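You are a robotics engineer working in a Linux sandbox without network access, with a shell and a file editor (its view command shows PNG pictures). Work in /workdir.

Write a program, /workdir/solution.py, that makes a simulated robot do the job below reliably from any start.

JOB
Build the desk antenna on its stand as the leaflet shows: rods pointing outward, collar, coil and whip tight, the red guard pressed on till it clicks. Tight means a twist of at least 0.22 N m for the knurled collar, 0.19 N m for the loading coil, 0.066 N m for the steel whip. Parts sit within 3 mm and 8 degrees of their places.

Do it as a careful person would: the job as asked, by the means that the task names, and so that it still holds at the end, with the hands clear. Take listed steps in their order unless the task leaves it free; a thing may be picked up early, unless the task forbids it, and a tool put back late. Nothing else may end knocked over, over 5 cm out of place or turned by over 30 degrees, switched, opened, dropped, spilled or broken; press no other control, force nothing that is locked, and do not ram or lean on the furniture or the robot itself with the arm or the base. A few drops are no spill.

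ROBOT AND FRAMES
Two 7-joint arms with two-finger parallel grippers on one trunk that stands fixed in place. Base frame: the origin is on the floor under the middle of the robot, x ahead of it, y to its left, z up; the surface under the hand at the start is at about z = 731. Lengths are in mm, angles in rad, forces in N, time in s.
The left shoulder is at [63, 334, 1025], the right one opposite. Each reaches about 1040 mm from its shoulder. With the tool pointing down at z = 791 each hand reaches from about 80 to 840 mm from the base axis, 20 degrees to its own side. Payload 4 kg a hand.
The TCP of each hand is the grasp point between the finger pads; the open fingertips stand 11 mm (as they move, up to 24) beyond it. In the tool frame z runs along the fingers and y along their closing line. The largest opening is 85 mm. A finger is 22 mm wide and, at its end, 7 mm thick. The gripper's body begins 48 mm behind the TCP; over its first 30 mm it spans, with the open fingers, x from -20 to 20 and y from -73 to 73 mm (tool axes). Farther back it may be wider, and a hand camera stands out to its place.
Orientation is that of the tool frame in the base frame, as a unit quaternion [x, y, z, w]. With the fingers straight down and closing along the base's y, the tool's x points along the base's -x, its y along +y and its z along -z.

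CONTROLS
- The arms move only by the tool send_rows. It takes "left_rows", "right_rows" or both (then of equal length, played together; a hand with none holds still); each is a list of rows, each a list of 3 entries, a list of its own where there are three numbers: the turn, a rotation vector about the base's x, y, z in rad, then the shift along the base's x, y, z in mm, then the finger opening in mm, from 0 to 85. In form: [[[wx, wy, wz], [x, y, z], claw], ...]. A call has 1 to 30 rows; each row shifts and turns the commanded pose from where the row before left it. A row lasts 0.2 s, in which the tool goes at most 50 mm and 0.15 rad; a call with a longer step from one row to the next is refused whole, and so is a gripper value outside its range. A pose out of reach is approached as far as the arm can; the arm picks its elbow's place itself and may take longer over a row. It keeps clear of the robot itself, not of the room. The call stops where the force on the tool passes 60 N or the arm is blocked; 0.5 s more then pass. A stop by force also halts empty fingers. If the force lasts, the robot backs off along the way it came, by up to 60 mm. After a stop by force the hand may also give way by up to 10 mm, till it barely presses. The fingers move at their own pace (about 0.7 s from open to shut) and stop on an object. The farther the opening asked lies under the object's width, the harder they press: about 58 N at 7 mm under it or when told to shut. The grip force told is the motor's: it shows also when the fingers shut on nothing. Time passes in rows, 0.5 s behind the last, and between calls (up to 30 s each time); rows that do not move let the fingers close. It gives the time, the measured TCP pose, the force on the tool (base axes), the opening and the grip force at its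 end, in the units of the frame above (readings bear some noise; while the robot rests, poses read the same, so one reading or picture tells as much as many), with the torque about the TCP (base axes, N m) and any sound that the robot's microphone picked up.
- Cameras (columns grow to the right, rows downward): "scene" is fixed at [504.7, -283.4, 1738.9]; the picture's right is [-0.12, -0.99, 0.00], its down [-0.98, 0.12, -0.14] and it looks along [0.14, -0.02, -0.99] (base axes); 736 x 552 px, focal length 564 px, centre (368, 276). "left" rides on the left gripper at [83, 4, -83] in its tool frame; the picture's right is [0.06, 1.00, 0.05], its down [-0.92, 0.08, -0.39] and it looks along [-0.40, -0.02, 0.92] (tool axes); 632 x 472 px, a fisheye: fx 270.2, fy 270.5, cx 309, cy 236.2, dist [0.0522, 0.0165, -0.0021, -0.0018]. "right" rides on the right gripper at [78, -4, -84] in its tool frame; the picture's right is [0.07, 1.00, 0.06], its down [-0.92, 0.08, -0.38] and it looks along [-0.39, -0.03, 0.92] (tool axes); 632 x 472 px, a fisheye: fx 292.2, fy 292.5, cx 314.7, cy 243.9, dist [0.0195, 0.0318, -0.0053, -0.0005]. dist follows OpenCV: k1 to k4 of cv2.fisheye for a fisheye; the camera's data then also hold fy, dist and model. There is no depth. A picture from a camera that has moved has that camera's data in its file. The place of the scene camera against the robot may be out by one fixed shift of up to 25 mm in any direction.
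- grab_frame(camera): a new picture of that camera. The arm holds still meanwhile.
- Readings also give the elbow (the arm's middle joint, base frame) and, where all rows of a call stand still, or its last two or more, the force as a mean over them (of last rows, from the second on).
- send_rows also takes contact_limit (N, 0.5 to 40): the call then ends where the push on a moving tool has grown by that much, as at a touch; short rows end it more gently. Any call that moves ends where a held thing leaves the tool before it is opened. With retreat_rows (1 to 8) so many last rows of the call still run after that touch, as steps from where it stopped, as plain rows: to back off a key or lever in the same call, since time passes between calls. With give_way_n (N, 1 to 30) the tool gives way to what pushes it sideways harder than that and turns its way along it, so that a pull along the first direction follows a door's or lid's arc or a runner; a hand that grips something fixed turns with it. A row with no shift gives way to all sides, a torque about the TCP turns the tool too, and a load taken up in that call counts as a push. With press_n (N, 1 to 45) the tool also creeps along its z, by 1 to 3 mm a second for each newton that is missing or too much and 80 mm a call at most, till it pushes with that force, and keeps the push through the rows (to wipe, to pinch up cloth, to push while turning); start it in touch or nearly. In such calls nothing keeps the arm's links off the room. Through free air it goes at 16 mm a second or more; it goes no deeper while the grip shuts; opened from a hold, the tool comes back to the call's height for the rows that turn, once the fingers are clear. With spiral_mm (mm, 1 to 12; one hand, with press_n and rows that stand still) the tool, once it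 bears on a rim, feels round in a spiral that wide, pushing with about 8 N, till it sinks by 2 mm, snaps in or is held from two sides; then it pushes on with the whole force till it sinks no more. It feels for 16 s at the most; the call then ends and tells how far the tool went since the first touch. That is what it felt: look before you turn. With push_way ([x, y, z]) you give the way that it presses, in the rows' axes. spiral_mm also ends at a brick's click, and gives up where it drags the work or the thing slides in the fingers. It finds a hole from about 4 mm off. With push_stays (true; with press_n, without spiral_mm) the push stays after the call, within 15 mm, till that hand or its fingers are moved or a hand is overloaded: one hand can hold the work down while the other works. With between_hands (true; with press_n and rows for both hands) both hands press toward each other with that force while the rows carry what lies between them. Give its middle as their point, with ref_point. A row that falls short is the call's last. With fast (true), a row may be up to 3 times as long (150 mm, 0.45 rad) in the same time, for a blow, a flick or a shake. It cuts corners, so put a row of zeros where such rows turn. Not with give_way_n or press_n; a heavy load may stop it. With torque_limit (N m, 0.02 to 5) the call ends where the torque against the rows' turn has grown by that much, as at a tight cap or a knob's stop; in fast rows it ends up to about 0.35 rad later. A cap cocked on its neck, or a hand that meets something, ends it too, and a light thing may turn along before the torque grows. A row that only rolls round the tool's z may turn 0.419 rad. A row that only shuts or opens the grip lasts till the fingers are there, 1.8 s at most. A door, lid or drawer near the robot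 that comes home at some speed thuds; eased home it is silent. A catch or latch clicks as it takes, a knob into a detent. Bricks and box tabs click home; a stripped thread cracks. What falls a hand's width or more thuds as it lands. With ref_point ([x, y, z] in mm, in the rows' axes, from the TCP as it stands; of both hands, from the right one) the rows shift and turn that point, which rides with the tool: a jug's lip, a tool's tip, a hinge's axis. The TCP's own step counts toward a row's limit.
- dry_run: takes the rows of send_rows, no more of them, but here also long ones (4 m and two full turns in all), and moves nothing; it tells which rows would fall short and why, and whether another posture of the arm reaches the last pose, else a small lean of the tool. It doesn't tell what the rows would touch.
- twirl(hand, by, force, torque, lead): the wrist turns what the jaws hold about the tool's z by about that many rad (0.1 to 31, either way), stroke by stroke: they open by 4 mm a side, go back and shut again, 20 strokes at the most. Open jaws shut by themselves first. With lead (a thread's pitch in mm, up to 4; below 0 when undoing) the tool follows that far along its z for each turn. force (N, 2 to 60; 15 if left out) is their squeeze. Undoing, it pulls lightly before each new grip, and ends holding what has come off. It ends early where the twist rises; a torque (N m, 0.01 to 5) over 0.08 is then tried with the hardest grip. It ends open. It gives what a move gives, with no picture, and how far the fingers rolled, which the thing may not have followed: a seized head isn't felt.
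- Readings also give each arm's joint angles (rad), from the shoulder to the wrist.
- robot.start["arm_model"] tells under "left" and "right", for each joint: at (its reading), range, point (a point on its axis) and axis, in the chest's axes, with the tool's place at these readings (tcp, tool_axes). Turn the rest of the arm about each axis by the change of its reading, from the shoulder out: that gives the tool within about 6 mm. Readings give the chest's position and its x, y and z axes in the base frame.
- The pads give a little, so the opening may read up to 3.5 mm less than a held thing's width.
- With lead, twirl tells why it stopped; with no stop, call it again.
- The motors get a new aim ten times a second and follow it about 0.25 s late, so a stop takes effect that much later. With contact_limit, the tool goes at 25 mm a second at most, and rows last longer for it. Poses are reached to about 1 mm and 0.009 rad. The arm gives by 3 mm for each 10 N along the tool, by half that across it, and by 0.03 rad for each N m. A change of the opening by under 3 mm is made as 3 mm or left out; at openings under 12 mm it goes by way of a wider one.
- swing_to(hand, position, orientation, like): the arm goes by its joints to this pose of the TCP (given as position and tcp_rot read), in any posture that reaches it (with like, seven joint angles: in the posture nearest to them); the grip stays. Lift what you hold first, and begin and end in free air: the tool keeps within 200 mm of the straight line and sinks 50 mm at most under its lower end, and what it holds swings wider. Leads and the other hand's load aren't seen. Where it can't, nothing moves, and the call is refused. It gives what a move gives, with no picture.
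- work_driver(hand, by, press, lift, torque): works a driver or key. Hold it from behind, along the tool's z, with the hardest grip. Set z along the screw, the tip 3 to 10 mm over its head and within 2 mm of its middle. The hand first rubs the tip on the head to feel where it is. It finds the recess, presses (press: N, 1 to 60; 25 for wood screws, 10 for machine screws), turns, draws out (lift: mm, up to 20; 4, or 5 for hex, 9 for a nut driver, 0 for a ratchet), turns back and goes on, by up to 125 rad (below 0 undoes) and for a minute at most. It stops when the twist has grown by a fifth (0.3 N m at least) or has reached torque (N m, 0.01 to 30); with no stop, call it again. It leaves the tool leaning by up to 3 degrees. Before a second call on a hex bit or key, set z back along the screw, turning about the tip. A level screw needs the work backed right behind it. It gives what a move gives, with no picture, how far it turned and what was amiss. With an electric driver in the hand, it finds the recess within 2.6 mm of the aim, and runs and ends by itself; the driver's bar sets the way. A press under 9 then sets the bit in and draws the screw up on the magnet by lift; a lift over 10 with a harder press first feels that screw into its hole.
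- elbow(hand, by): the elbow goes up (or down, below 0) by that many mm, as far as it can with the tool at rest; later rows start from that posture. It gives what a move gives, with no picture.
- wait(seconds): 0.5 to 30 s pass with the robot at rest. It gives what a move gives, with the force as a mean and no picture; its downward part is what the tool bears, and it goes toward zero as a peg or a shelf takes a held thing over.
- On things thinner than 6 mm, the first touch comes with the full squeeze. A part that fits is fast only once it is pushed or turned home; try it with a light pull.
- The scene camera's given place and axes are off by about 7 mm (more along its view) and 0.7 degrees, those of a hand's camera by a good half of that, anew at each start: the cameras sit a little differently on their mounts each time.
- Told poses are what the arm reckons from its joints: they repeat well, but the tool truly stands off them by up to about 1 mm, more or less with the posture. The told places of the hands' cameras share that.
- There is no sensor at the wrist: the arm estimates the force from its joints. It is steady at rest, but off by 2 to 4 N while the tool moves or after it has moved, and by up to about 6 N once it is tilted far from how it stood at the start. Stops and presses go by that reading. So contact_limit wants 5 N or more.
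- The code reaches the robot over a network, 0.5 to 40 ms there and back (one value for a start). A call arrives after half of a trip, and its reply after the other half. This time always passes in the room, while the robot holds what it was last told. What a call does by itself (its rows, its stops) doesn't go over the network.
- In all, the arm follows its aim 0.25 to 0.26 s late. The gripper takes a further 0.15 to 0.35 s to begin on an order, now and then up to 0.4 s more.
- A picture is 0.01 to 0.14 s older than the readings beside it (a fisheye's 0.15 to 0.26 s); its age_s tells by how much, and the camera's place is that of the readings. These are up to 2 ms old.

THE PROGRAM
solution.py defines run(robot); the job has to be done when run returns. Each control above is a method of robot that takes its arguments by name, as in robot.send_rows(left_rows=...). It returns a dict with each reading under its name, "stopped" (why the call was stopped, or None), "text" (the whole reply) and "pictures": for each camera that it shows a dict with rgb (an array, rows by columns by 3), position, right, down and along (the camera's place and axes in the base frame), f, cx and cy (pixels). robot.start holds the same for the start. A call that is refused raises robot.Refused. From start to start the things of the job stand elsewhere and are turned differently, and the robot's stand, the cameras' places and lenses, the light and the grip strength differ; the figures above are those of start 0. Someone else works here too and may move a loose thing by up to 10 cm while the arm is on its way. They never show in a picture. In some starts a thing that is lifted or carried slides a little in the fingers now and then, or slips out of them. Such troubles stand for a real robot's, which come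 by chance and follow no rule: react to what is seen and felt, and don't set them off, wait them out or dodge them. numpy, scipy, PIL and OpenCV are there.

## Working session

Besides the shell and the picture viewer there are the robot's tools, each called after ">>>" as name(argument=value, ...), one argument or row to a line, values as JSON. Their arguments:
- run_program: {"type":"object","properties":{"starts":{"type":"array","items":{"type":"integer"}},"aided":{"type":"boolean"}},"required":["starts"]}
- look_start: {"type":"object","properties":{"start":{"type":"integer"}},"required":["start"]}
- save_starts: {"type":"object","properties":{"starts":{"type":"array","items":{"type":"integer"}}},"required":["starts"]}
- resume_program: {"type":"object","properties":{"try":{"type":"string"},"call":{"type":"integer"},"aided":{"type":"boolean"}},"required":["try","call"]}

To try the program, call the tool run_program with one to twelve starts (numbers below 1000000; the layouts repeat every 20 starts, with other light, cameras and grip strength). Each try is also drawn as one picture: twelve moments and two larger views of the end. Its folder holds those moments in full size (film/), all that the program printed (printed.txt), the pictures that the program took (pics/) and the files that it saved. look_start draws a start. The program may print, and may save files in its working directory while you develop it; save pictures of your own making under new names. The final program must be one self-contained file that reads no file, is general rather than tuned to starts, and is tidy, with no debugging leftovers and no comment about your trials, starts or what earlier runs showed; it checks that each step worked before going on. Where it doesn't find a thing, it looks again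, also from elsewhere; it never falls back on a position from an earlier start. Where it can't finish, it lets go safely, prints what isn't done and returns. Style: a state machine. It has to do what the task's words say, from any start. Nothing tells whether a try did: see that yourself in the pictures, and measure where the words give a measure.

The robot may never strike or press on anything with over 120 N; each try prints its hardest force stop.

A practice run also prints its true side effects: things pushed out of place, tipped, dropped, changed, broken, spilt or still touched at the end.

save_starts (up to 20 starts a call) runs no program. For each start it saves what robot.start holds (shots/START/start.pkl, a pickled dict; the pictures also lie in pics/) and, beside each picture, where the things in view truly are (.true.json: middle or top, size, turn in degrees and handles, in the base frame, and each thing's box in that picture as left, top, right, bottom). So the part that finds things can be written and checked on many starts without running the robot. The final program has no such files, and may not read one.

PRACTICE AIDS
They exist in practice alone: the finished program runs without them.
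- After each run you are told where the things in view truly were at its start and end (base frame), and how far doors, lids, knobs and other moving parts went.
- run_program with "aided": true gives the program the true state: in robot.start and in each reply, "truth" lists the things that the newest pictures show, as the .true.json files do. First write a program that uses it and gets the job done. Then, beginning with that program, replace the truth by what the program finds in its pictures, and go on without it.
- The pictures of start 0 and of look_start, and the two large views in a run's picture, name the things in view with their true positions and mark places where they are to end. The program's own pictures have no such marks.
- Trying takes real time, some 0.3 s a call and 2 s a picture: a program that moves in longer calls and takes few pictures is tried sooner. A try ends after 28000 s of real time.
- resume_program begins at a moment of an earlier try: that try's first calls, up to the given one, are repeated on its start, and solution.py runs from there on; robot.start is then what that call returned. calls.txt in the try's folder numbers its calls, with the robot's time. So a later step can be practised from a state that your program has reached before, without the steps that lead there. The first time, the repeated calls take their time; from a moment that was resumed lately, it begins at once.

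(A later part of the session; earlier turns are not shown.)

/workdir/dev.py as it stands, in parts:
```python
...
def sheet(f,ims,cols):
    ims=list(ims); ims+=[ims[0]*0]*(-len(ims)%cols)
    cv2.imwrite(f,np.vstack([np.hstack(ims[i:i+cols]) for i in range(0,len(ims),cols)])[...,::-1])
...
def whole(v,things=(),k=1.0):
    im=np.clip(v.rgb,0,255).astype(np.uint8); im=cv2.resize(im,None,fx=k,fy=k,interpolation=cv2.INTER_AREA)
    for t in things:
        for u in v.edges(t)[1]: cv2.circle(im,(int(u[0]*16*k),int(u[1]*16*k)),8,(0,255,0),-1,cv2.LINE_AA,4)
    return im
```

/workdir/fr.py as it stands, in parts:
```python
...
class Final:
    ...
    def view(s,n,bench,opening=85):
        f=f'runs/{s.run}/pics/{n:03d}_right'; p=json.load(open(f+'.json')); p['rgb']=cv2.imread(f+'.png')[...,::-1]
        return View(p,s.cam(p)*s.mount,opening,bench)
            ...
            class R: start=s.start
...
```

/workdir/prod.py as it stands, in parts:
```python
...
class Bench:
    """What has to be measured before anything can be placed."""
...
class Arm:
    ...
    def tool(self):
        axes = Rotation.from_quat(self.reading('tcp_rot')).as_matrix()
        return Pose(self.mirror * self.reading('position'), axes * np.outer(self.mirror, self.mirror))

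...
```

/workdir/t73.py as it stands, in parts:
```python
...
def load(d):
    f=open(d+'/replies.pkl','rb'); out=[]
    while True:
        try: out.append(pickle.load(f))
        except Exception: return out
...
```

>>> run_program(
  starts=[160,161,163,166,167,169,170,172,173,174,176,177],
)

```text
start 160: the program ran to its end; ended at 1482 s after 928 calls; force stops 0; side effects: none; picture: runs/036_start160/film.png
truly, at the start (base frame, mm): antenna stand middle [607.0, -20.0, 817.0], turned 160.0 degrees; copper sleeve middle [654.0, -210.0, 759.0], turned 145.0 degrees; cross hub middle [564.0, -226.0, 741.0], turned -71.0 degrees; radial rod middle [721.0, -549.0, 746.0], turned 38.0 degrees; radial rod middle [801.0, -219.0, 745.0], turned 40.0 degrees; radial rod middle [568.0, -477.0, 745.0], turned -113.0 degrees; radial rod middle [840.0, -332.0, 745.0], turned -11.0 degrees; clamp disc middle [585.0, -338.0, 739.0], turned -58.0 degrees; insulator middle [680.0, -300.0, 741.0], turned -42.0 degrees; knurled collar middle [593.0, -138.0, 739.0], turned 111.0 degrees; loading coil middle [800.0, -422.0, 745.0], turned 120.0 degrees; steel whip middle [850.0, -550.0, 786.0], turned 113.0 degrees; tip guard middle [499.0, -486.0, 739.0], turned 145.0 degrees; training pack middle [647.0, 110.0, 773.0], turned -73.0 degrees; radial holder middle [745.0, -501.0, 741.0], turned -75.0 degrees; power supply middle [565.0, 244.0, 748.0], turned -55.0 degrees
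truly, at the end (base frame, mm): antenna stand middle [604.0, -19.0, 817.0], turned 158.0 degrees; copper sleeve middle [604.0, -18.0, 782.0], turned 153.0 degrees; cross hub middle [604.0, -19.0, 821.0], turned 159.0 degrees; radial rod middle [669.0, -45.0, 830.0], turned -21.0 degrees; radial rod middle [629.0, 47.0, 830.0], turned 69.0 degrees; radial rod middle [578.0, -85.0, 830.0], turned -112.0 degrees; radial rod middle [537.0, 7.0, 830.0], turned 159.0 degrees; clamp disc middle [603.0, -19.0, 851.0], turned -120.0 degrees; insulator middle [604.0, -19.0, 883.0], turned -79.0 degrees; knurled collar middle [604.0, -19.0, 866.0], turned -143.0 degrees; loading coil middle [604.0, -19.0, 919.0], turned 151.0 degrees; steel whip middle [604.0, -18.0, 987.0], turned 85.0 degrees; tip guard middle [604.0, -18.0, 1034.0], turned -83.0 degrees; power supply middle [565.0, 244.0, 748.0], turned -55.0 degrees; radial holder middle [745.0, -501.0, 741.0], turned -75.0 degrees; capacitor middle [676.0, 260.0, 750.0], turned -46.0 degrees
sleeve: in place
hub, pick: the hub is no longer where it was
hub: in place
rod: in place
rod: in place
rod: in place
rod, carry: the part slipped out of the fingers
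rod: in place
disc: in place
collar: twisted with 0.29 +- 0.03 N m
collar: in place
insulator: in place
coil: twisted with 0.57 +- 0.11 N m
coil: in place
whip: twisted with 0.20 +- 0.04 N m
whip: in place
guard: in place
The antenna is built.

start 161: the program ran to its end; ended at 1205 s after 726 calls; force stops 0; side effects: none; picture: runs/036_start161/film.png
truly, at the start (base frame, mm): antenna stand middle [686.0, -423.0, 828.0], turned 10.0 degrees; copper sleeve middle [545.0, -357.0, 769.0], turned -114.0 degrees; cross hub middle [454.0, -204.0, 751.0], turned 26.0 degrees; radial rod middle [577.0, -766.0, 755.0], turned -81.0 degrees; radial rod middle [411.0, -673.0, 756.0], turned 24.0 degrees; radial rod middle [474.0, -885.0, 755.0], turned -117.0 degrees; radial rod middle [597.0, -560.0, 755.0], turned 115.0 degrees; clamp disc middle [690.0, -851.0, 749.0], turned -104.0 degrees; insulator middle [808.0, -226.0, 751.0], turned -4.0 degrees; knurled collar middle [640.0, -236.0, 749.0], turned 142.0 degrees; loading coil middle [557.0, -189.0, 755.0], turned 160.0 degrees; steel whip middle [678.0, -731.0, 797.0], turned -169.0 degrees; tip guard middle [447.0, -395.0, 749.0], turned -149.0 degrees; training pack middle [590.0, -13.0, 781.0], turned -119.0 degrees; power supply middle [538.0, 91.0, 759.0], turned -133.0 degrees; training pack middle [628.0, -34.0, 781.0], turned -119.0 degrees
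truly, at the end (base frame, mm): 
sleeve: in place
hub: in place
rod: in place
rod: in place
rod: in place
rod: in place
disc, pick: the part slipped out of the fingers
disc: in place
collar, carry: the part slipped out of the fingers
collar: twisted with 0.69 +- 0.08 N m
collar: in place
insulator: in place
coil: twisted with 0.54 +- 0.08 N m
coil: in place
whip: twisted with 0.34 +- 0.08 N m
whip: in place
guard: in place
The antenna is built.

start 163: the program ran to its end; ended at 1598 s after 1173 calls; force stops 0; side effects: none; picture: runs/036_start163/film.png
truly, at the start (base frame, mm): antenna stand middle [658.0, -255.0, 820.0], turned -179.0 degrees; copper sleeve middle [690.0, -416.0, 768.0], turned -163.0 degrees; cross hub middle [446.0, -309.0, 752.0], turned 127.0 degrees; radial rod middle [510.0, -131.0, 756.0], turned -176.0 degrees; radial rod middle [747.0, -631.0, 756.0], turned 160.0 degrees; radial rod middle [591.0, -644.0, 756.0], turned -73.0 degrees; radial rod middle [799.0, -368.0, 756.0], turned 8.0 degrees; clamp disc middle [368.0, -67.0, 750.0], turned 147.0 degrees; insulator middle [737.0, 71.0, 752.0], turned 84.0 degrees; knurled collar middle [685.0, -2.0, 750.0], turned 169.0 degrees; loading coil middle [777.0, -152.0, 756.0], turned -171.0 degrees; steel whip middle [768.0, -568.0, 793.0], turned -152.0 degrees; tip guard middle [506.0, -244.0, 750.0], turned 168.0 degrees; training pack middle [556.0, 120.0, 786.0], turned -72.0 degrees; training pack middle [600.0, 134.0, 786.0], turned -72.0 degrees; training pack middle [643.0, 148.0, 786.0], turned -72.0 degrees
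truly, at the end (base frame, mm): antenna stand middle [658.0, -252.0, 820.0], turned 180.0 degrees; copper sleeve middle [658.0, -252.0, 789.0], turned -13.0 degrees; cross hub middle [658.0, -252.0, 824.0], turned 89.0 degrees; radial rod middle [657.0, -316.0, 832.0], turned -92.0 degrees; radial rod middle [594.0, -250.0, 832.0], turned 178.0 degrees; radial rod middle [660.0, -188.0, 832.0], turned 88.0 degrees; radial rod middle [722.0, -254.0, 832.0], turned -2.0 degrees; clamp disc middle [659.0, -252.0, 851.0], turned 64.0 degrees; insulator middle [659.0, -253.0, 880.0], turned -43.0 degrees; knurled collar middle [658.0, -252.0, 864.0], turned -20.0 degrees; loading coil middle [658.0, -252.0, 913.0], turned -50.0 degrees; steel whip middle [658.0, -252.0, 973.0], turned 139.0 degrees; tip guard middle [658.0, -253.0, 1017.0], turned -105.0 degrees; radial holder middle [595.0, -478.0, 752.0], turned 85.0 degrees; power supply middle [461.0, 247.0, 760.0], turned -89.0 degrees; circuit card middle [695.0, 431.0, 769.0], turned -78.0 degrees
sleeve: in place
hub: in place
rod: in place
rod: in place
rod: in place
rod, pick: the part slipped out of the fingers
rod: in place
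disc: in place
collar: twisted with 0.36 +- 0.06 N m
collar: in place
insulator: in place
coil, carry: the part slipped out of the fingers
coil: twisted with 0.36 +- 0.05 N m
coil: in place
whip: twisted with 0.11 +- 0.02 N m
whip: in place
guard: in place
The antenna is built.

start 166: the program ran to its end; ended at 1395 s after 881 calls; force stops 0; side effects: none; picture: runs/036_start166/film.png
truly, at the start (base frame, mm): antenna stand middle [562.0, -307.0, 820.0], turned -26.0 degrees; copper sleeve middle [644.0, 29.0, 767.0], turned -30.0 degrees; cross hub middle [434.0, -276.0, 751.0], turned 89.0 degrees; radial rod middle [669.0, -410.0, 754.0], turned -86.0 degrees; radial rod middle [492.0, -412.0, 754.0], turned 180.0 degrees; radial rod middle [713.0, -405.0, 754.0], turned -77.0 degrees; radial rod middle [617.0, -568.0, 754.0], turned 129.0 degrees; clamp disc middle [665.0, -128.0, 749.0], turned -152.0 degrees; insulator middle [556.0, -160.0, 751.0], turned -165.0 degrees; knurled collar middle [375.0, -116.0, 749.0], turned -48.0 degrees; loading coil middle [701.0, -267.0, 754.0], turned -168.0 degrees; steel whip middle [744.0, -552.0, 792.0], turned -51.0 degrees; tip guard middle [438.0, -470.0, 749.0], turned -168.0 degrees; radial holder middle [540.0, -528.0, 751.0], turned -84.0 degrees; training pack middle [527.0, 18.0, 783.0], turned -44.0 degrees; training pack middle [558.0, 49.0, 783.0], turned -44.0 degrees
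truly, at the end (base frame, mm): antenna stand middle [561.0, -303.0, 820.0], turned -25.0 degrees; copper sleeve middle [562.0, -303.0, 788.0], turned 123.0 degrees; cross hub middle [561.0, -303.0, 824.0], turned 65.0 degrees; radial rod middle [620.0, -332.0, 832.0], turned -26.0 degrees; radial rod middle [590.0, -245.0, 832.0], turned 64.0 degrees; radial rod middle [534.0, -361.0, 831.0], turned -115.0 degrees; radial rod middle [503.0, -275.0, 832.0], turned 154.0 degrees; clamp disc middle [562.0, -304.0, 851.0], turned 45.0 degrees; insulator middle [562.0, -304.0, 880.0], turned 164.0 degrees; knurled collar middle [561.0, -303.0, 864.0], turned 16.0 degrees; loading coil middle [561.0, -304.0, 913.0], turned -113.0 degrees; steel whip middle [561.0, -304.0, 975.0], turned 138.0 degrees; tip guard middle [561.0, -304.0, 1018.0], turned -117.0 degrees; radial holder middle [540.0, -528.0, 751.0], turned -84.0 degrees; cooling fan middle [540.0, 298.0, 761.0], turned -87.0 degrees; power supply middle [440.0, 249.0, 760.0], turned -75.0 degrees
sleeve: in place
hub: in place
rod: in place
rod: in place
rod: in place
rod: in place
disc: in place
collar, pick: the collar is no longer where it was
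collar: twisted with 0.62 +- 0.08 N m
collar: in place
insulator: in place
coil: twisted with 0.50 +- 0.08 N m
coil: in place
whip: twisted with 0.26 +- 0.06 N m
whip: in place
guard: in place
The antenna is built.

start 167: the program ran to its end; ended at 1249 s after 812 calls; force stops 0; side effects: none; picture: runs/036_start167/film.png
truly, at the start (base frame, mm): antenna stand middle [734.0, -236.0, 820.0], turned -104.0 degrees; copper sleeve middle [714.0, -86.0, 769.0], turned 165.0 degrees; cross hub middle [819.0, -83.0, 753.0], turned -13.0 degrees; radial rod middle [592.0, -143.0, 757.0], turned 6.0 degrees; radial rod middle [596.0, -232.0, 757.0], turned -147.0 degrees; radial rod middle [513.0, -545.0, 757.0], turned -176.0 degrees; radial rod middle [700.0, -512.0, 757.0], turned -70.0 degrees; clamp disc middle [566.0, -338.0, 751.0], turned 36.0 degrees; insulator middle [786.0, -340.0, 753.0], turned 133.0 degrees; knurled collar middle [555.0, -104.0, 751.0], turned -44.0 degrees; loading coil middle [490.0, -80.0, 757.0], turned -85.0 degrees; steel whip middle [790.0, -542.0, 794.0], turned 62.0 degrees; tip guard middle [388.0, -359.0, 751.0], turned 13.0 degrees; radial holder middle [635.0, -496.0, 754.0], turned -67.0 degrees; training pack middle [651.0, 56.0, 787.0], turned -42.0 degrees; training pack middle [681.0, 89.0, 787.0], turned -42.0 degrees
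truly, at the end (base frame, mm): antenna stand middle [730.0, -232.0, 820.0], turned -108.0 degrees; copper sleeve middle [730.0, -232.0, 790.0], turned 132.0 degrees; cross hub middle [730.0, -232.0, 825.0], turned 71.0 degrees; radial rod middle [790.0, -253.0, 832.0], turned -19.0 degrees; radial rod middle [751.0, -173.0, 832.0], turned 70.0 degrees; radial rod middle [671.0, -211.0, 832.0], turned 161.0 degrees; radial rod middle [709.0, -291.0, 832.0], turned -110.0 degrees; clamp disc middle [730.0, -232.0, 851.0], turned -29.0 degrees; insulator middle [730.0, -232.0, 879.0], turned 140.0 degrees; knurled collar middle [730.0, -232.0, 864.0], turned 91.0 degrees; loading coil middle [730.0, -232.0, 911.0], turned 110.0 degrees; steel whip middle [730.0, -231.0, 971.0], turned -64.0 degrees; tip guard middle [730.0, -231.0, 1013.0], turned -124.0 degrees; radial holder middle [635.0, -496.0, 754.0], turned -67.0 degrees; power supply middle [534.0, 299.0, 761.0], turned -51.0 degrees; whip holder middle [790.0, -542.0, 753.0], turned -58.0 degrees
sleeve: in place
hub: in place
rod: in place
rod: in place
rod: in place
rod: in place
disc: in place
collar: twisted with 0.60 +- 0.07 N m
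collar: in place
insulator: in place
coil: twisted with 0.51 +- 0.08 N m
coil: in place
whip: twisted with 0.45 +- 0.11 N m
whip: in place
guard: in place
The antenna is built.

start 169: the program ran to its end; ended at 1320 s after 870 calls; force stops 0; side effects: none; picture: runs/036_start169/film.png
truly, at the start (base frame, mm): antenna stand middle [463.0, -426.0, 814.0], turned -161.0 degrees; copper sleeve middle [629.0, -102.0, 762.0], turned -27.0 degrees; cross hub middle [479.0, -183.0, 746.0], turned 53.0 degrees; radial rod middle [335.0, -585.0, 749.0], turned -146.0 degrees; radial rod middle [673.0, -302.0, 749.0], turned 5.0 degrees; radial rod middle [696.0, -709.0, 749.0], turned -63.0 degrees; radial rod middle [453.0, -582.0, 749.0], turned -84.0 degrees; clamp disc middle [601.0, -544.0, 744.0], turned -56.0 degrees; insulator middle [631.0, -373.0, 746.0], turned 112.0 degrees; knurled collar middle [674.0, -171.0, 744.0], turned -179.0 degrees; loading coil middle [701.0, -522.0, 749.0], turned 93.0 degrees; steel whip middle [596.0, -676.0, 787.0], turned 74.0 degrees; tip guard middle [598.0, -243.0, 744.0], turned -90.0 degrees; radial holder middle [524.0, -653.0, 746.0], turned -107.0 degrees; whip holder middle [596.0, -676.0, 746.0], turned -92.0 degrees; power supply middle [596.0, 102.0, 753.0], turned -124.0 degrees
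truly, at the end (base frame, mm): antenna stand middle [462.0, -423.0, 814.0], turned -159.0 degrees; copper sleeve middle [462.0, -423.0, 783.0], turned 127.0 degrees; cross hub middle [462.0, -422.0, 818.0], turned 18.0 degrees; radial rod middle [443.0, -361.0, 826.0], turned 108.0 degrees; radial rod middle [524.0, -402.0, 826.0], turned 18.0 degrees; radial rod middle [401.0, -441.0, 826.0], turned -162.0 degrees; radial rod middle [482.0, -483.0, 826.0], turned -72.0 degrees; clamp disc middle [463.0, -422.0, 845.0], turned 111.0 degrees; insulator middle [462.0, -423.0, 874.0], turned 21.0 degrees; knurled collar middle [462.0, -423.0, 858.0], turned 170.0 degrees; loading coil middle [462.0, -423.0, 907.0], turned -178.0 degrees; steel whip middle [462.0, -423.0, 968.0], turned 42.0 degrees; tip guard middle [462.0, -423.0, 1011.0], turned -132.0 degrees; radial holder middle [524.0, -653.0, 746.0], turned -107.0 degrees; whip holder middle [596.0, -676.0, 746.0], turned -92.0 degrees
sleeve: in place
hub: in place
rod: in place
rod: in place
rod: in place
rod: in place
disc: in place
collar: twisted with 0.32 +- 0.03 N m
collar: in place
insulator: in place
coil: twisted with 0.49 +- 0.08 N m
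coil: in place
whip: twisted with 0.33 +- 0.08 N m
whip: in place
guard: in place
The antenna is built.

start 170: the program ran to its end; ended at 1273 s after 820 calls; force stops 0; side effects: none; picture: runs/036_start170/film.png
truly, at the start (base frame, mm): antenna stand middle [464.0, -380.0, 817.0], turned 147.0 degrees; copper sleeve middle [428.0, -472.0, 763.0], turned -37.0 degrees; cross hub middle [581.0, -433.0, 746.0], turned -23.0 degrees; radial rod middle [683.0, -310.0, 750.0], turned -109.0 degrees; radial rod middle [628.0, -548.0, 750.0], turned -20.0 degrees; radial rod middle [711.0, -425.0, 750.0], turned 136.0 degrees; radial rod middle [515.0, -725.0, 750.0], turned -167.0 degrees; clamp disc middle [440.0, -37.0, 744.0], turned 148.0 degrees; insulator middle [501.0, -211.0, 746.0], turned -37.0 degrees; knurled collar middle [543.0, -195.0, 744.0], turned 121.0 degrees; loading coil middle [687.0, -196.0, 750.0], turned -54.0 degrees; steel whip middle [601.0, -654.0, 789.0], turned -133.0 degrees; tip guard middle [586.0, -360.0, 744.0], turned 124.0 degrees; radial holder middle [483.0, -607.0, 746.0], turned -91.0 degrees; whip holder middle [601.0, -654.0, 746.0], turned -103.0 degrees; training pack middle [624.0, 5.0, 783.0], turned -54.0 degrees
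truly, at the end (base frame, mm): antenna stand middle [465.0, -377.0, 817.0], turned 149.0 degrees; copper sleeve middle [465.0, -377.0, 785.0], turned -23.0 degrees; cross hub middle [465.0, -377.0, 821.0], turned -32.0 degrees; radial rod middle [430.0, -433.0, 829.0], turned -122.0 degrees; radial rod middle [501.0, -321.0, 829.0], turned 57.0 degrees; radial rod middle [522.0, -412.0, 829.0], turned -32.0 degrees; radial rod middle [409.0, -341.0, 829.0], turned 148.0 degrees; clamp disc middle [466.0, -377.0, 849.0], turned 71.0 degrees; insulator middle [465.0, -377.0, 879.0], turned 153.0 degrees; knurled collar middle [465.0, -377.0, 863.0], turned 56.0 degrees; loading coil middle [465.0, -377.0, 913.0], turned 130.0 degrees; steel whip middle [465.0, -377.0, 976.0], turned -104.0 degrees; tip guard middle [465.0, -377.0, 1021.0], turned -121.0 degrees; radial holder middle [483.0, -607.0, 746.0], turned -91.0 degrees; whip holder middle [601.0, -654.0, 746.0], turned -103.0 degrees; cooling fan middle [601.0, 228.0, 757.0], turned -117.0 degrees
sleeve: in place
hub: in place
rod: in place
rod: in place
rod: in place
rod: in place
disc: in place
collar: twisted with 0.70 +- 0.08 N m
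collar: in place
insulator: in place
coil: twisted with 0.68 +- 0.11 N m
coil: in place
whip: twisted with 0.35 +- 0.07 N m
whip: in place
guard: in place
The antenna is built.

start 172: the program ran to its end; ended at 1341 s after 847 calls; force stops 0; side effects: none; picture: runs/036_start172/film.png
truly, at the start (base frame, mm): antenna stand middle [602.0, -389.0, 814.0], turned -84.0 degrees; copper sleeve middle [470.0, -255.0, 760.0], turned -74.0 degrees; cross hub middle [731.0, -177.0, 744.0], turned 16.0 degrees; radial rod middle [767.0, -402.0, 748.0], turned 59.0 degrees; radial rod middle [516.0, -575.0, 748.0], turned 103.0 degrees; radial rod middle [386.0, -352.0, 748.0], turned 117.0 degrees; radial rod middle [588.0, -749.0, 748.0], turned -113.0 degrees; clamp disc middle [511.0, -141.0, 742.0], turned -61.0 degrees; insulator middle [551.0, -249.0, 744.0], turned 166.0 degrees; knurled collar middle [746.0, -115.0, 742.0], turned -161.0 degrees; loading coil middle [701.0, -622.0, 748.0], turned -80.0 degrees; steel whip middle [752.0, -598.0, 786.0], turned 118.0 degrees; tip guard middle [680.0, -126.0, 742.0], turned -69.0 degrees; power supply middle [514.0, 159.0, 752.0], turned -137.0 degrees; training pack middle [646.0, 86.0, 778.0], turned -141.0 degrees; radial holder middle [544.0, -584.0, 744.0], turned -49.0 degrees
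truly, at the end (base frame, mm): antenna stand middle [600.0, -386.0, 814.0], turned -86.0 degrees; copper sleeve middle [600.0, -385.0, 782.0], turned 93.0 degrees; cross hub middle [600.0, -386.0, 818.0], turned 1.0 degrees; radial rod middle [601.0, -451.0, 826.0], turned -89.0 degrees; radial rod middle [534.0, -386.0, 826.0], turned 180.0 degrees; radial rod middle [599.0, -320.0, 826.0], turned 90.0 degrees; radial rod middle [665.0, -384.0, 826.0], turned 1.0 degrees; clamp disc middle [600.0, -385.0, 846.0], turned 159.0 degrees; insulator middle [599.0, -385.0, 875.0], turned -35.0 degrees; knurled collar middle [600.0, -386.0, 859.0], turned -175.0 degrees; loading coil middle [600.0, -386.0, 909.0], turned -149.0 degrees; steel whip middle [600.0, -386.0, 971.0], turned 104.0 degrees; tip guard middle [600.0, -386.0, 1015.0], turned -126.0 degrees; radial holder middle [544.0, -584.0, 744.0], turned -49.0 degrees; power supply middle [514.0, 159.0, 752.0], turned -137.0 degrees
sleeve, choose: the coil is no longer where it was
sleeve: in place
hub: in place
rod: in place
rod: in place
rod: in place
rod: in place
disc: in place
collar: twisted with 0.70 +- 0.08 N m
collar: in place
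insulator: in place
coil, carry: the part slipped out of the fingers
coil: twisted with 0.49 +- 0.08 N m
coil: in place
whip: twisted with 0.49 +- 0.11 N m
whip: in place
guard: in place
The antenna is built.

start 173: the program ran to its end; ended at 1244 s after 792 calls; force stops 0; side effects: none; picture: runs/036_start173/film.png
truly, at the start (base frame, mm): antenna stand middle [482.0, -269.0, 815.0], turned 68.0 degrees; copper sleeve middle [626.0, -388.0, 762.0], turned 159.0 degrees; cross hub middle [688.0, -526.0, 746.0], turned -47.0 degrees; radial rod middle [466.0, -545.0, 750.0], turned 163.0 degrees; radial rod middle [507.0, -460.0, 750.0], turned 96.0 degrees; radial rod middle [498.0, -620.0, 750.0], turned -7.0 degrees; radial rod middle [520.0, -781.0, 750.0], turned 75.0 degrees; clamp disc middle [707.0, -456.0, 744.0], turned 76.0 degrees; insulator middle [623.0, -220.0, 746.0], turned 39.0 degrees; knurled collar middle [629.0, -159.0, 744.0], turned -158.0 degrees; loading coil middle [761.0, -327.0, 750.0], turned -84.0 degrees; steel whip middle [658.0, -748.0, 787.0], turned -124.0 degrees; tip guard middle [316.0, -497.0, 744.0], turned -65.0 degrees; radial holder middle [626.0, -631.0, 747.0], turned -156.0 degrees; training pack middle [637.0, -29.0, 780.0], turned -116.0 degrees; whip holder middle [658.0, -748.0, 746.0], turned -106.0 degrees
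truly, at the end (base frame, mm): antenna stand middle [481.0, -267.0, 815.0], turned 68.0 degrees; copper sleeve middle [481.0, -267.0, 783.0], turned 34.0 degrees; cross hub middle [481.0, -267.0, 819.0], turned 67.0 degrees; radial rod middle [421.0, -242.0, 827.0], turned 158.0 degrees; radial rod middle [540.0, -291.0, 826.0], turned -23.0 degrees; radial rod middle [505.0, -207.0, 827.0], turned 68.0 degrees; radial rod middle [456.0, -325.0, 827.0], turned -113.0 degrees; clamp disc middle [481.0, -266.0, 846.0], turned 98.0 degrees; insulator middle [481.0, -267.0, 874.0], turned 13.0 degrees; knurled collar middle [481.0, -267.0, 859.0], turned -34.0 degrees; loading coil middle [481.0, -267.0, 907.0], turned 70.0 degrees; steel whip middle [481.0, -267.0, 969.0], turned 13.0 degrees; tip guard middle [481.0, -267.0, 1012.0], turned -111.0 degrees; radial holder middle [626.0, -631.0, 747.0], turned -156.0 degrees
sleeve, choose: the coil is no longer where it was
sleeve: in place
hub: in place
rod: in place
rod: in place
rod: in place
rod: in place
disc: in place
collar: twisted with 0.62 +- 0.08 N m
collar: in place
insulator: in place
coil: twisted with 0.60 +- 0.11 N m
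coil: in place
whip: twisted with 0.24 +- 0.05 N m
whip: in place
guard: in place
The antenna is built.

start 174: the program ran to its end; ended at 1307 s after 841 calls; force stops 0; side effects: none; picture: runs/036_start174/film.png
truly, at the start (base frame, mm): antenna stand middle [656.0, -274.0, 804.0], turned -96.0 degrees; copper sleeve middle [819.0, -246.0, 751.0], turned -143.0 degrees; cross hub middle [448.0, -236.0, 735.0], turned -63.0 degrees; radial rod middle [728.0, -690.0, 739.0], turned 25.0 degrees; radial rod middle [718.0, -499.0, 739.0], turned -6.0 degrees; radial rod middle [551.0, -388.0, 739.0], turned -105.0 degrees; radial rod middle [421.0, -589.0, 739.0], turned 121.0 degrees; clamp disc middle [709.0, -61.0, 733.0], turned 72.0 degrees; insulator middle [650.0, -415.0, 735.0], turned -78.0 degrees; knurled collar middle [609.0, -95.0, 733.0], turned 65.0 degrees; loading coil middle [604.0, -169.0, 739.0], turned 2.0 degrees; steel whip middle [834.0, -574.0, 777.0], turned 88.0 degrees; tip guard middle [565.0, -8.0, 733.0], turned 49.0 degrees; radial holder middle [561.0, -569.0, 735.0], turned -115.0 degrees; training pack middle [679.0, 90.0, 768.0], turned -107.0 degrees; power supply middle [551.0, 245.0, 742.0], turned -52.0 degrees
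truly, at the end (base frame, mm): antenna stand middle [653.0, -272.0, 804.0], turned -95.0 degrees; copper sleeve middle [654.0, -272.0, 773.0], turned -30.0 degrees; cross hub middle [654.0, -273.0, 809.0], turned 85.0 degrees; radial rod middle [661.0, -208.0, 816.0], turned 84.0 degrees; radial rod middle [719.0, -279.0, 817.0], turned -5.0 degrees; radial rod middle [589.0, -267.0, 816.0], turned 175.0 degrees; radial rod middle [648.0, -338.0, 816.0], turned -96.0 degrees; clamp disc middle [654.0, -273.0, 836.0], turned 20.0 degrees; insulator middle [653.0, -273.0, 865.0], turned -103.0 degrees; knurled collar middle [653.0, -272.0, 849.0], turned 78.0 degrees; loading coil middle [653.0, -272.0, 898.0], turned -83.0 degrees; steel whip middle [653.0, -272.0, 960.0], turned -65.0 degrees; tip guard middle [653.0, -272.0, 1004.0], turned 16.0 degrees; radial holder middle [561.0, -569.0, 735.0], turned -115.0 degrees; power supply middle [551.0, 245.0, 742.0], turned -52.0 degrees; cooling fan middle [657.0, 247.0, 745.0], turned -54.0 degrees
sleeve: in place
hub: in place
rod: in place
rod: in place
rod: in place
rod: in place
disc: in place
collar: twisted with 0.85 +- 0.11 N m
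collar: in place
insulator: in place
coil, pick: the coil is no longer where it was
coil, carry: the part slipped out of the fingers
coil: twisted with 0.53 +- 0.08 N m
coil: in place
whip: twisted with 0.35 +- 0.08 N m
whip: in place
guard, insert: the guard went down beside the whip
guard: in place
The antenna is built.

start 176: the program ran to its end; ended at 1500 s after 987 calls; force stops 0; side effects: none; picture: runs/036_start176/film.png
truly, at the start (base frame, mm): antenna stand middle [616.0, -304.0, 831.0], turned 175.0 degrees; copper sleeve middle [398.0, -403.0, 772.0], turned -170.0 degrees; cross hub middle [434.0, -70.0, 754.0], turned 169.0 degrees; radial rod middle [596.0, -434.0, 758.0], turned 16.0 degrees; radial rod middle [361.0, -459.0, 758.0], turned -179.0 degrees; radial rod middle [594.0, -764.0, 758.0], turned -70.0 degrees; radial rod middle [688.0, -536.0, 758.0], turned 170.0 degrees; clamp disc middle [656.0, -63.0, 752.0], turned 69.0 degrees; insulator middle [652.0, -179.0, 754.0], turned 95.0 degrees; knurled collar middle [479.0, -173.0, 752.0], turned 142.0 degrees; loading coil middle [745.0, -333.0, 758.0], turned 117.0 degrees; steel whip middle [575.0, -635.0, 800.0], turned 104.0 degrees; tip guard middle [421.0, -309.0, 752.0], turned -109.0 degrees; radial holder middle [487.0, -539.0, 755.0], turned -85.0 degrees; training pack middle [597.0, 41.0, 787.0], turned -97.0 degrees; training pack middle [642.0, 35.0, 787.0], turned -97.0 degrees
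truly, at the end (base frame, mm): antenna stand middle [611.0, -406.0, 831.0], turned -168.0 degrees; copper sleeve middle [610.0, -407.0, 796.0], turned 17.0 degrees; cross hub middle [611.0, -407.0, 835.0], turned -167.0 degrees; radial rod middle [680.0, -391.0, 844.0], turned 13.0 degrees; radial rod middle [626.0, -477.0, 844.0], turned -77.0 degrees; radial rod middle [595.0, -337.0, 844.0], turned 103.0 degrees; radial rod middle [541.0, -423.0, 844.0], turned -167.0 degrees; clamp disc middle [610.0, -407.0, 865.0], turned -55.0 degrees; insulator middle [610.0, -406.0, 897.0], turned 99.0 degrees; knurled collar middle [611.0, -406.0, 880.0], turned 8.0 degrees; loading coil middle [611.0, -406.0, 934.0], turned 35.0 degrees; steel whip middle [611.0, -406.0, 1002.0], turned -76.0 degrees; tip guard middle [611.0, -406.0, 1051.0], turned 87.0 degrees; radial holder middle [487.0, -539.0, 755.0], turned -85.0 degrees; whip holder middle [575.0, -634.0, 754.0], turned -118.0 degrees; power supply middle [552.0, 204.0, 761.0], turned -44.0 degrees
sleeve: in place
hub: in place
rod: in place
rod: in place
rod: in place
rod: in place
disc: in place
collar: twisted with 0.72 +- 0.08 N m
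collar: in place
insulator: in place
coil, steady: the arm does not reach its aim
coil, pick: the coil is no longer where it was
coil: twisted with 0.44 +- 0.07 N m
coil: in place
whip: twisted with 0.60 +- 0.11 N m
whip: in place
guard: in place
The antenna is built.

start 177: the program ran to its end; ended at 1512 s after 1037 calls; force stops 0; side effects: none; picture: runs/036_start177/film.png
truly, at the start (base frame, mm): antenna stand middle [667.0, -349.0, 822.0], turned 146.0 degrees; copper sleeve middle [530.0, -193.0, 768.0], turned 116.0 degrees; cross hub middle [529.0, -350.0, 752.0], turned -88.0 degrees; radial rod middle [336.0, -323.0, 755.0], turned 160.0 degrees; radial rod middle [436.0, -401.0, 755.0], turned -77.0 degrees; radial rod middle [577.0, -500.0, 750.0], turned 106.0 degrees; radial rod middle [336.0, -625.0, 755.0], turned -132.0 degrees; clamp disc middle [505.0, -112.0, 750.0], turned -38.0 degrees; insulator middle [663.0, -117.0, 752.0], turned -66.0 degrees; knurled collar middle [794.0, -132.0, 750.0], turned 62.0 degrees; loading coil middle [715.0, -198.0, 755.0], turned -177.0 degrees; steel whip middle [594.0, -650.0, 794.0], turned -129.0 degrees; tip guard middle [697.0, -580.0, 750.0], turned 51.0 degrees; training pack middle [587.0, -33.0, 788.0], turned -32.0 degrees; training pack middle [613.0, 8.0, 788.0], turned -32.0 degrees; training pack middle [639.0, 50.0, 788.0], turned -32.0 degrees
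truly, at the end (base frame, mm): antenna stand middle [667.0, -340.0, 822.0], turned 147.0 degrees; copper sleeve middle [667.0, -340.0, 790.0], turned 170.0 degrees; cross hub middle [667.0, -340.0, 826.0], turned 55.0 degrees; radial rod middle [720.0, -377.0, 834.0], turned -35.0 degrees; radial rod middle [704.0, -286.0, 834.0], turned 55.0 degrees; radial rod middle [629.0, -393.0, 834.0], turned -125.0 degrees; radial rod middle [614.0, -302.0, 834.0], turned 145.0 degrees; clamp disc middle [667.0, -339.0, 853.0], turned 143.0 degrees; insulator middle [667.0, -339.0, 882.0], turned 172.0 degrees; knurled collar middle [667.0, -340.0, 867.0], turned 162.0 degrees; loading coil middle [667.0, -340.0, 916.0], turned 122.0 degrees; steel whip middle [667.0, -340.0, 979.0], turned -5.0 degrees; tip guard middle [667.0, -340.0, 1023.0], turned 130.0 degrees; radial holder middle [530.0, -589.0, 752.0], turned -159.0 degrees; whip holder middle [594.0, -650.0, 752.0], turned -95.0 degrees; power supply middle [467.0, 222.0, 759.0], turned -63.0 degrees
sleeve, pick: the sleeve is no longer where it was
sleeve: in place
hub: in place
rod, pick: the rod is no longer where it was
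rod: in place
rod: in place
rod: in place
rod: in place
disc: in place
collar: twisted with 0.38 +- 0.03 N m
collar: in place
insulator: in place
coil: twisted with 0.42 +- 0.07 N m
coil: in place
whip: twisted with 0.13 +- 0.02 N m
whip: in place
guard: in place
The antenna is built.
```

View /workdir/runs/036_start161/film.png

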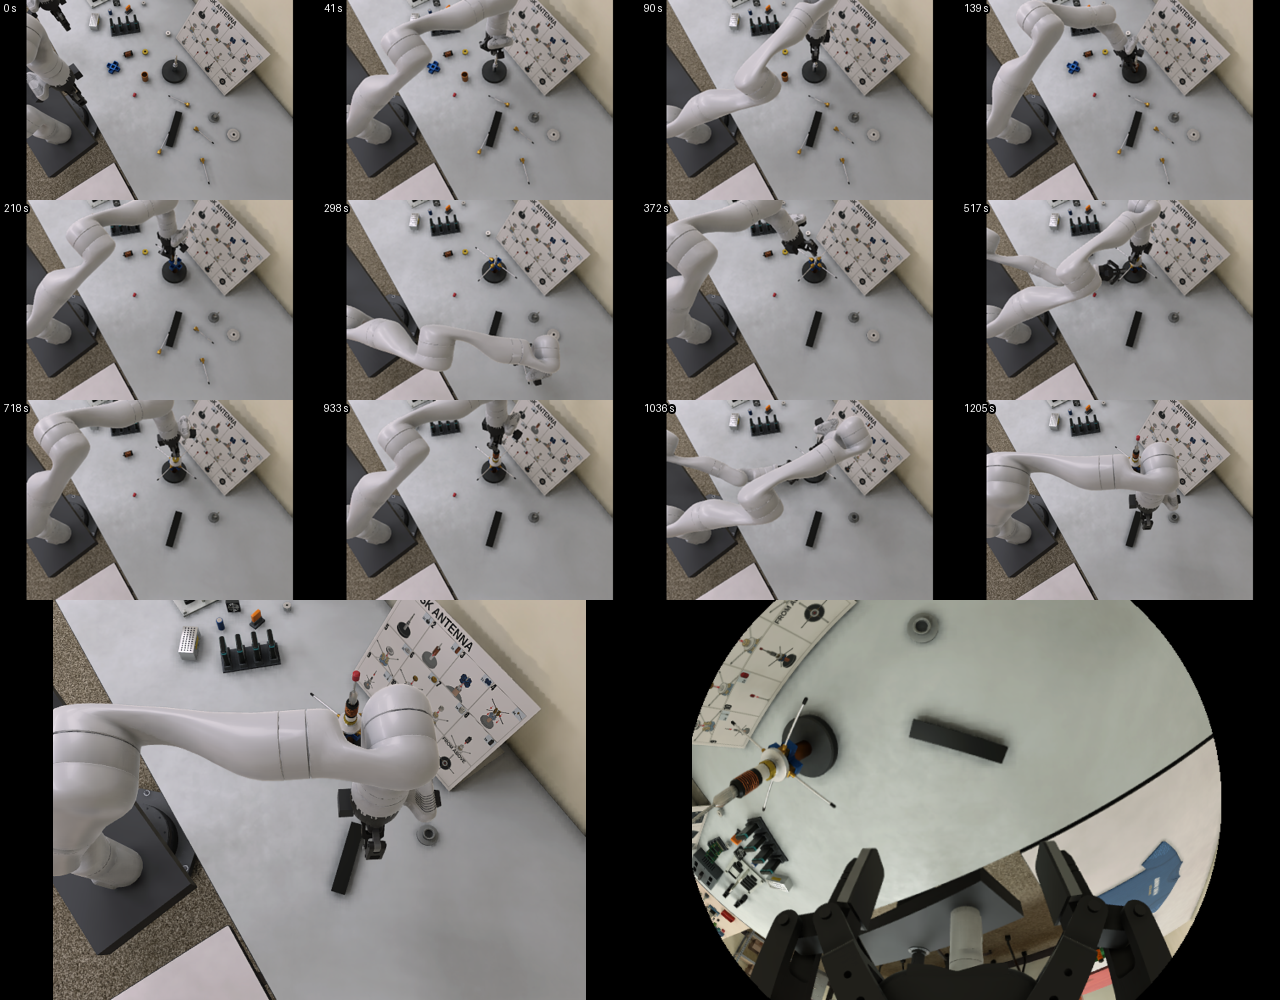

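View /workdir/runs/036_start176/film.png

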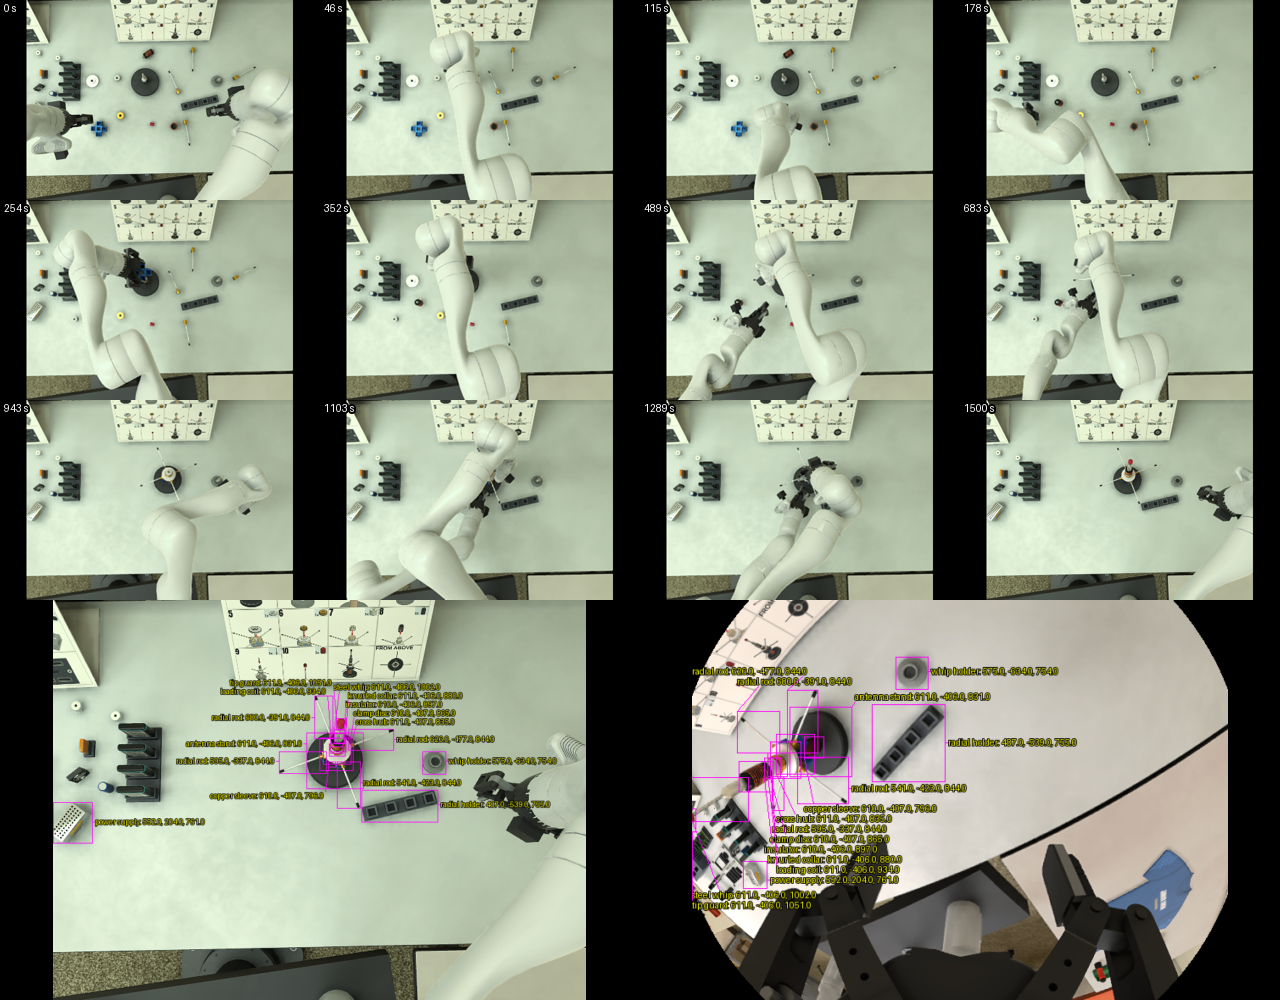

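```bash
cd /workdir; cat > t89.py <<'E'
import glob,json,numpy as np,sys
np.set_printoptions(suppress=True,precision=0)
fs=sorted(glob.glob(f'runs/{sys.argv[1]}/pics/*_right.json'),key=lambda f:int(f.split('/')[-1].split('_')[0]))
print('; '.join(f"{f.split('/')[-1].split('_')[0]} {np.array(json.load(open(f))['position']).astype(int)}" for f in fs))
E
python3 t89.py 036_start176 | tr -s ' '
```

```text
000 [ 347 -552 1164]; 010 [ 507 -721 1076]; 013 [ 528 -400 1077]; 017 [ 527 -61 1076]; 020 [ 680 0 1101]; 023 [ 681 -271 1100]; 027 [ 680 -530 1100]; 030 [ 660 -780 1101]; 035 [ 569 -374 1033]; 038 [ 591 -281 1061]; 042 [ 661 -337 1034]; 045 [ 560 -304 1062]; 049 [ 638 -239 1034]; 052 [ 595 -321 1060]; 056 [ 524 -266 1035]; 062 [ 740 -336 886]; 067 [ 407 -329 878]; 072 [ 740 -326 925]; 076 [ 739 -326 881]; 082 [488 20 810]; 092 [ 652 -102 893]; 095 [ 653 -100 848]; 100 [492 109 878]; 111 [ 391 -424 949]; 118 [ 391 -422 905]; 124 [ 622 -283 1085]; 139 [ 623 -283 1085]; 143 [452 35 839]; 147 [454 35 796]; 152 [ 625 -196 978]; 163 [ 625 -196 980]; 167 [ 643 -420 895]; 172 [ 643 -421 850]; 176 [ 736 -313 958]; 188 [ 735 -315 962]; 192 [ 788 -553 922]; 202 [ 788 -555 877]; 206 [ 646 -307 986]; 213 [ 646 -306 986]; 218 [ 606 -801 901]; 223 [ 606 -802 856]; 229 [ 625 -192 965]; 240 [ 622 -190 965]; 246 [ 318 -459 902]; 252 [ 318 -457 856]; 256 [ 610 -416 965]; 266 [ 608 -416 969]; 272 [655 -5 908]; 282 [655 -6 862]; 287 [ 651 -347 1044]; 299 [ 652 -346 1044]; 305 [ 441 -105 892]; 309 [ 441 -104 847]; 313 [ 581 -233 1030]; 324 [ 581 -235 986]; 330 [ 583 -234 987]; 338 [ 581 -233 984]; 347 [ 583 -232 984]; 354 [ 580 -235 982]; 363 [ 583 -236 982]; 370 [ 582 -236 981]; 380 [ 580 -235 980]; 389 [ 580 -234 979]; 414 [ 585 -234 979]; 455 [ 669 -352 977]; 460 [ 659 -366 977]; 464 [ 639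 -376 977]; 466 [ 631 -379 977]; 468 [ 624 -380 977]; 478 [ 669 -357 976]; 485 [ 659 -366 976]; 487 [ 651 -372 976]; 504 [ 647 -374 1032]; 509 [493 101 900]; 512 [493 101 856]; 516 [ 616 -236 1037]; 527 [ 615 -235 1041]; 532 [ 585 -150 906]; 537 [ 586 -153 860]; 543 [ 614 -227 1041]; 566 [ 609 -382 1073]; 572 [ 575 -219 1097]; 575 [ 574 -392 1097]; 578 [ 613 -142 1125]; 581 [ 442 -225 1113]; 585 [ 611 -468 1124]; 588 [ 648 -317 1024]; 591 [ 654 -165 981]; 595 [ 580 -206 1005]; 598 [ 514 -338 1005]; 601 [ 578 -404 1005]; 604 [ 660 -465 964]; 607 [ 576 -301 997]; 610 [ 405 -311 997]; 613 [ 404 -510 995]; 616 [ 383 -714 998]; 619 [ 464 -592 907]; 623 [ 403 -684 906]; 627 [ 423 -661 915]; 631 [ 417 -761 827]; 636 [ 416 -760 782]; 640 [ 386 -601 917]; 647 [ 320 -674 905]; 652 [ 320 -675 860]; 657 [ 584 -233 1042]; 661 [ 553 -164 1139]; 665 [ 614 -406 1155]; 668 [ 641 -335 1042]; 683 [ 641 -334 1027]; 689 [ 612 -327 1027]; 697 [ 615 -330 1026]; 703 [ 613 -330 1027]; 710 [ 614 -330 1025]; 721 [ 615 -327 1024]; 728 [ 616 -330 1023]; 760 [ 681 -439 1025]; 763 [ 679 -444 1024]; 766 [ 675 -450 1024]; 768 [ 670 -456 1024]; 791 [ 609 -484 1082]; 795 [ 494 -708 867]; 799 [ 493 -709 821]; 801 [ 494 -709 866]; 804 [ 598 -517 1040]; 815 [ 597 -517 1026]; 820 [ 635 -517 1026]; 826 [ 636 -514 1026]; 832 [ 636 -514 1026]; 840 [ 635 -515 1026]; 846 [ 636 -515 1025]; 855 [ 635 -517 1025]; 861 [ 635 -515 1025]; 873 [ 543 -496 1024]; 893 [ 542 -494 1025]; 904 [ 504 -441 1024]; 907 [ 501 -430 1024]; 916 [ 542 -494 1025]; 933 [ 541 -495 1025]; 952 [ 544 -495 1024]; 963 [ 501 -430 1025]; 972 [ 545 -494 1025]; 983 [ 501 -431 1023]; 1000 [ 578 -512 1125]; 1005 [ 406 -348 919]; 1009 [ 407 -349 874]; 1013 [ 616 -283 1111]; 1024 [ 614 -284 1125]; 1041 [ 687 -416 1195]
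```

>>> save_starts(
  starts=[176,174],
)

```text
shots/176: start.pkl, pics/000_scene.true.json, pics/000_right.true.json, pics/000_left.true.json
shots/174: start.pkl, pics/000_scene.true.json, pics/000_right.true.json, pics/000_left.true.json
```

```bash
cd /workdir && cat > t86.py <<'E'
from fr import *
F=Final('036_start176'); b=Bench()
calls=[l.split() for l in open('runs/036_start176/calls.txt') if l[0].isdigit()]
g=[c for c in calls if c[3]=='grab_frame']; m=dict(zip(F.nums,g))
a,z=int(m[527][0]),int(m[575][0]); print('; '.join(' '.join((c[0],c[1],c[3])) for c in calls if a<=int(c[0])<=z))
ims=[]
for n in (527,537,543,566,572,575):
    v=F.view(n,b); print(n,m[n][:2],v.tool.p,v.tool.R[:,2],v.tool.R[:,0]); ims.append(whole(v,(),0.7))
sheet('v/o.png',ims,3)
a,z=int(m[313][0]),int(m[330][0]); print('; '.join(' '.join((c[0],c[1],c[3])) for c in calls if a<=int(c[0])<=z))
E
python3 t86.py; ls runs/036_start176/film
```

```text
483 785.4 grab_frame; 484 787.4 send_rows; 485 787.5 dry_run; 486 794.0 send_rows; 487 794.7 send_rows; 488 794.7 grab_frame; 489 795.5 send_rows; 490 797.9 send_rows; 491 798.6 send_rows; 492 800.1 send_rows; 493 800.1 grab_frame; 494 801.5 send_rows; 495 801.7 dry_run; 496 808.3 send_rows; 497 809.6 send_rows; 498 809.6 grab_frame; 499 810.6 send_rows; 500 811.4 send_rows; 501 812.1 send_rows; 502 812.8 send_rows; 503 816.2 send_rows; 504 817.0 dry_run; 505 817.1 dry_run; 506 823.6 send_rows; 507 824.9 send_rows; 508 826.0 send_rows; 509 826.8 send_rows; 510 834.1 send_rows; 511 835.7 send_rows; 512 835.7 dry_run; 513 838.0 send_rows; 514 840.1 send_rows; 515 841.7 send_rows; 516 843.2 send_rows; 517 843.3 dry_run; 518 849.8 send_rows; 519 850.8 send_rows; 520 850.8 grab_frame; 521 851.5 send_rows; 522 853.1 send_rows; 523 854.6 send_rows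; 524 854.6 dry_run; 525 860.8 send_rows; 526 860.8 grab_frame; 527 861.0 dry_run; 528 866.2 send_rows; 529 866.2 grab_frame
527 ['483', '785.4'] [ 612.5  -306.33  957.81] [ 0.    0.08 -1.  ] [0.03 1.   0.08]
537 ['493', '800.1'] [548.95 -86.57 783.23] [ 0.01 -0.   -1.  ] [ 0.5  -0.86  0.01]
543 ['498', '809.6'] [ 611.77 -304.93  964.46] [ 0.01  0.   -1.  ] [0.03 1.   0.  ]
566 ['520', '850.8'] [ 613.08 -305.83  995.24] [ 0.01 -0.01 -1.  ] [-0.03 -1.    0.01]
572 ['526', '860.8'] [ 557.94 -307.72 1035.61] [ 0.3  -0.3  -0.91] [ 0.52  0.85 -0.11]
575 ['529', '866.2'] [ 557.71 -303.81 1035.94] [ 0.3   0.3  -0.91] [ 0.52 -0.85 -0.11]
278 474.4 grab_frame; 279 475.4 send_rows; 280 476.2 send_rows; 281 481.6 send_rows; 282 482.6 dry_run; 283 482.6 dry_run; 284 489.3 send_rows; 285 491.2 send_rows; 286 491.9 send_rows; 287 493.6 send_rows; 288 493.7 grab_frame; 289 495.5 send_rows; 290 501.8 send_rows; 291 503.8 send_rows; 292 510.3 send_rows; 293 511.0 send_rows; 294 511.1 grab_frame
00_0s.png
01_46s.png
02_115s.png
03_178s.png
04_254s.png
05_352s.png
06_489s.png
07_683s.png
08_943s.png
09_1103s.png
10_1289s.png
11_1500s.png
```

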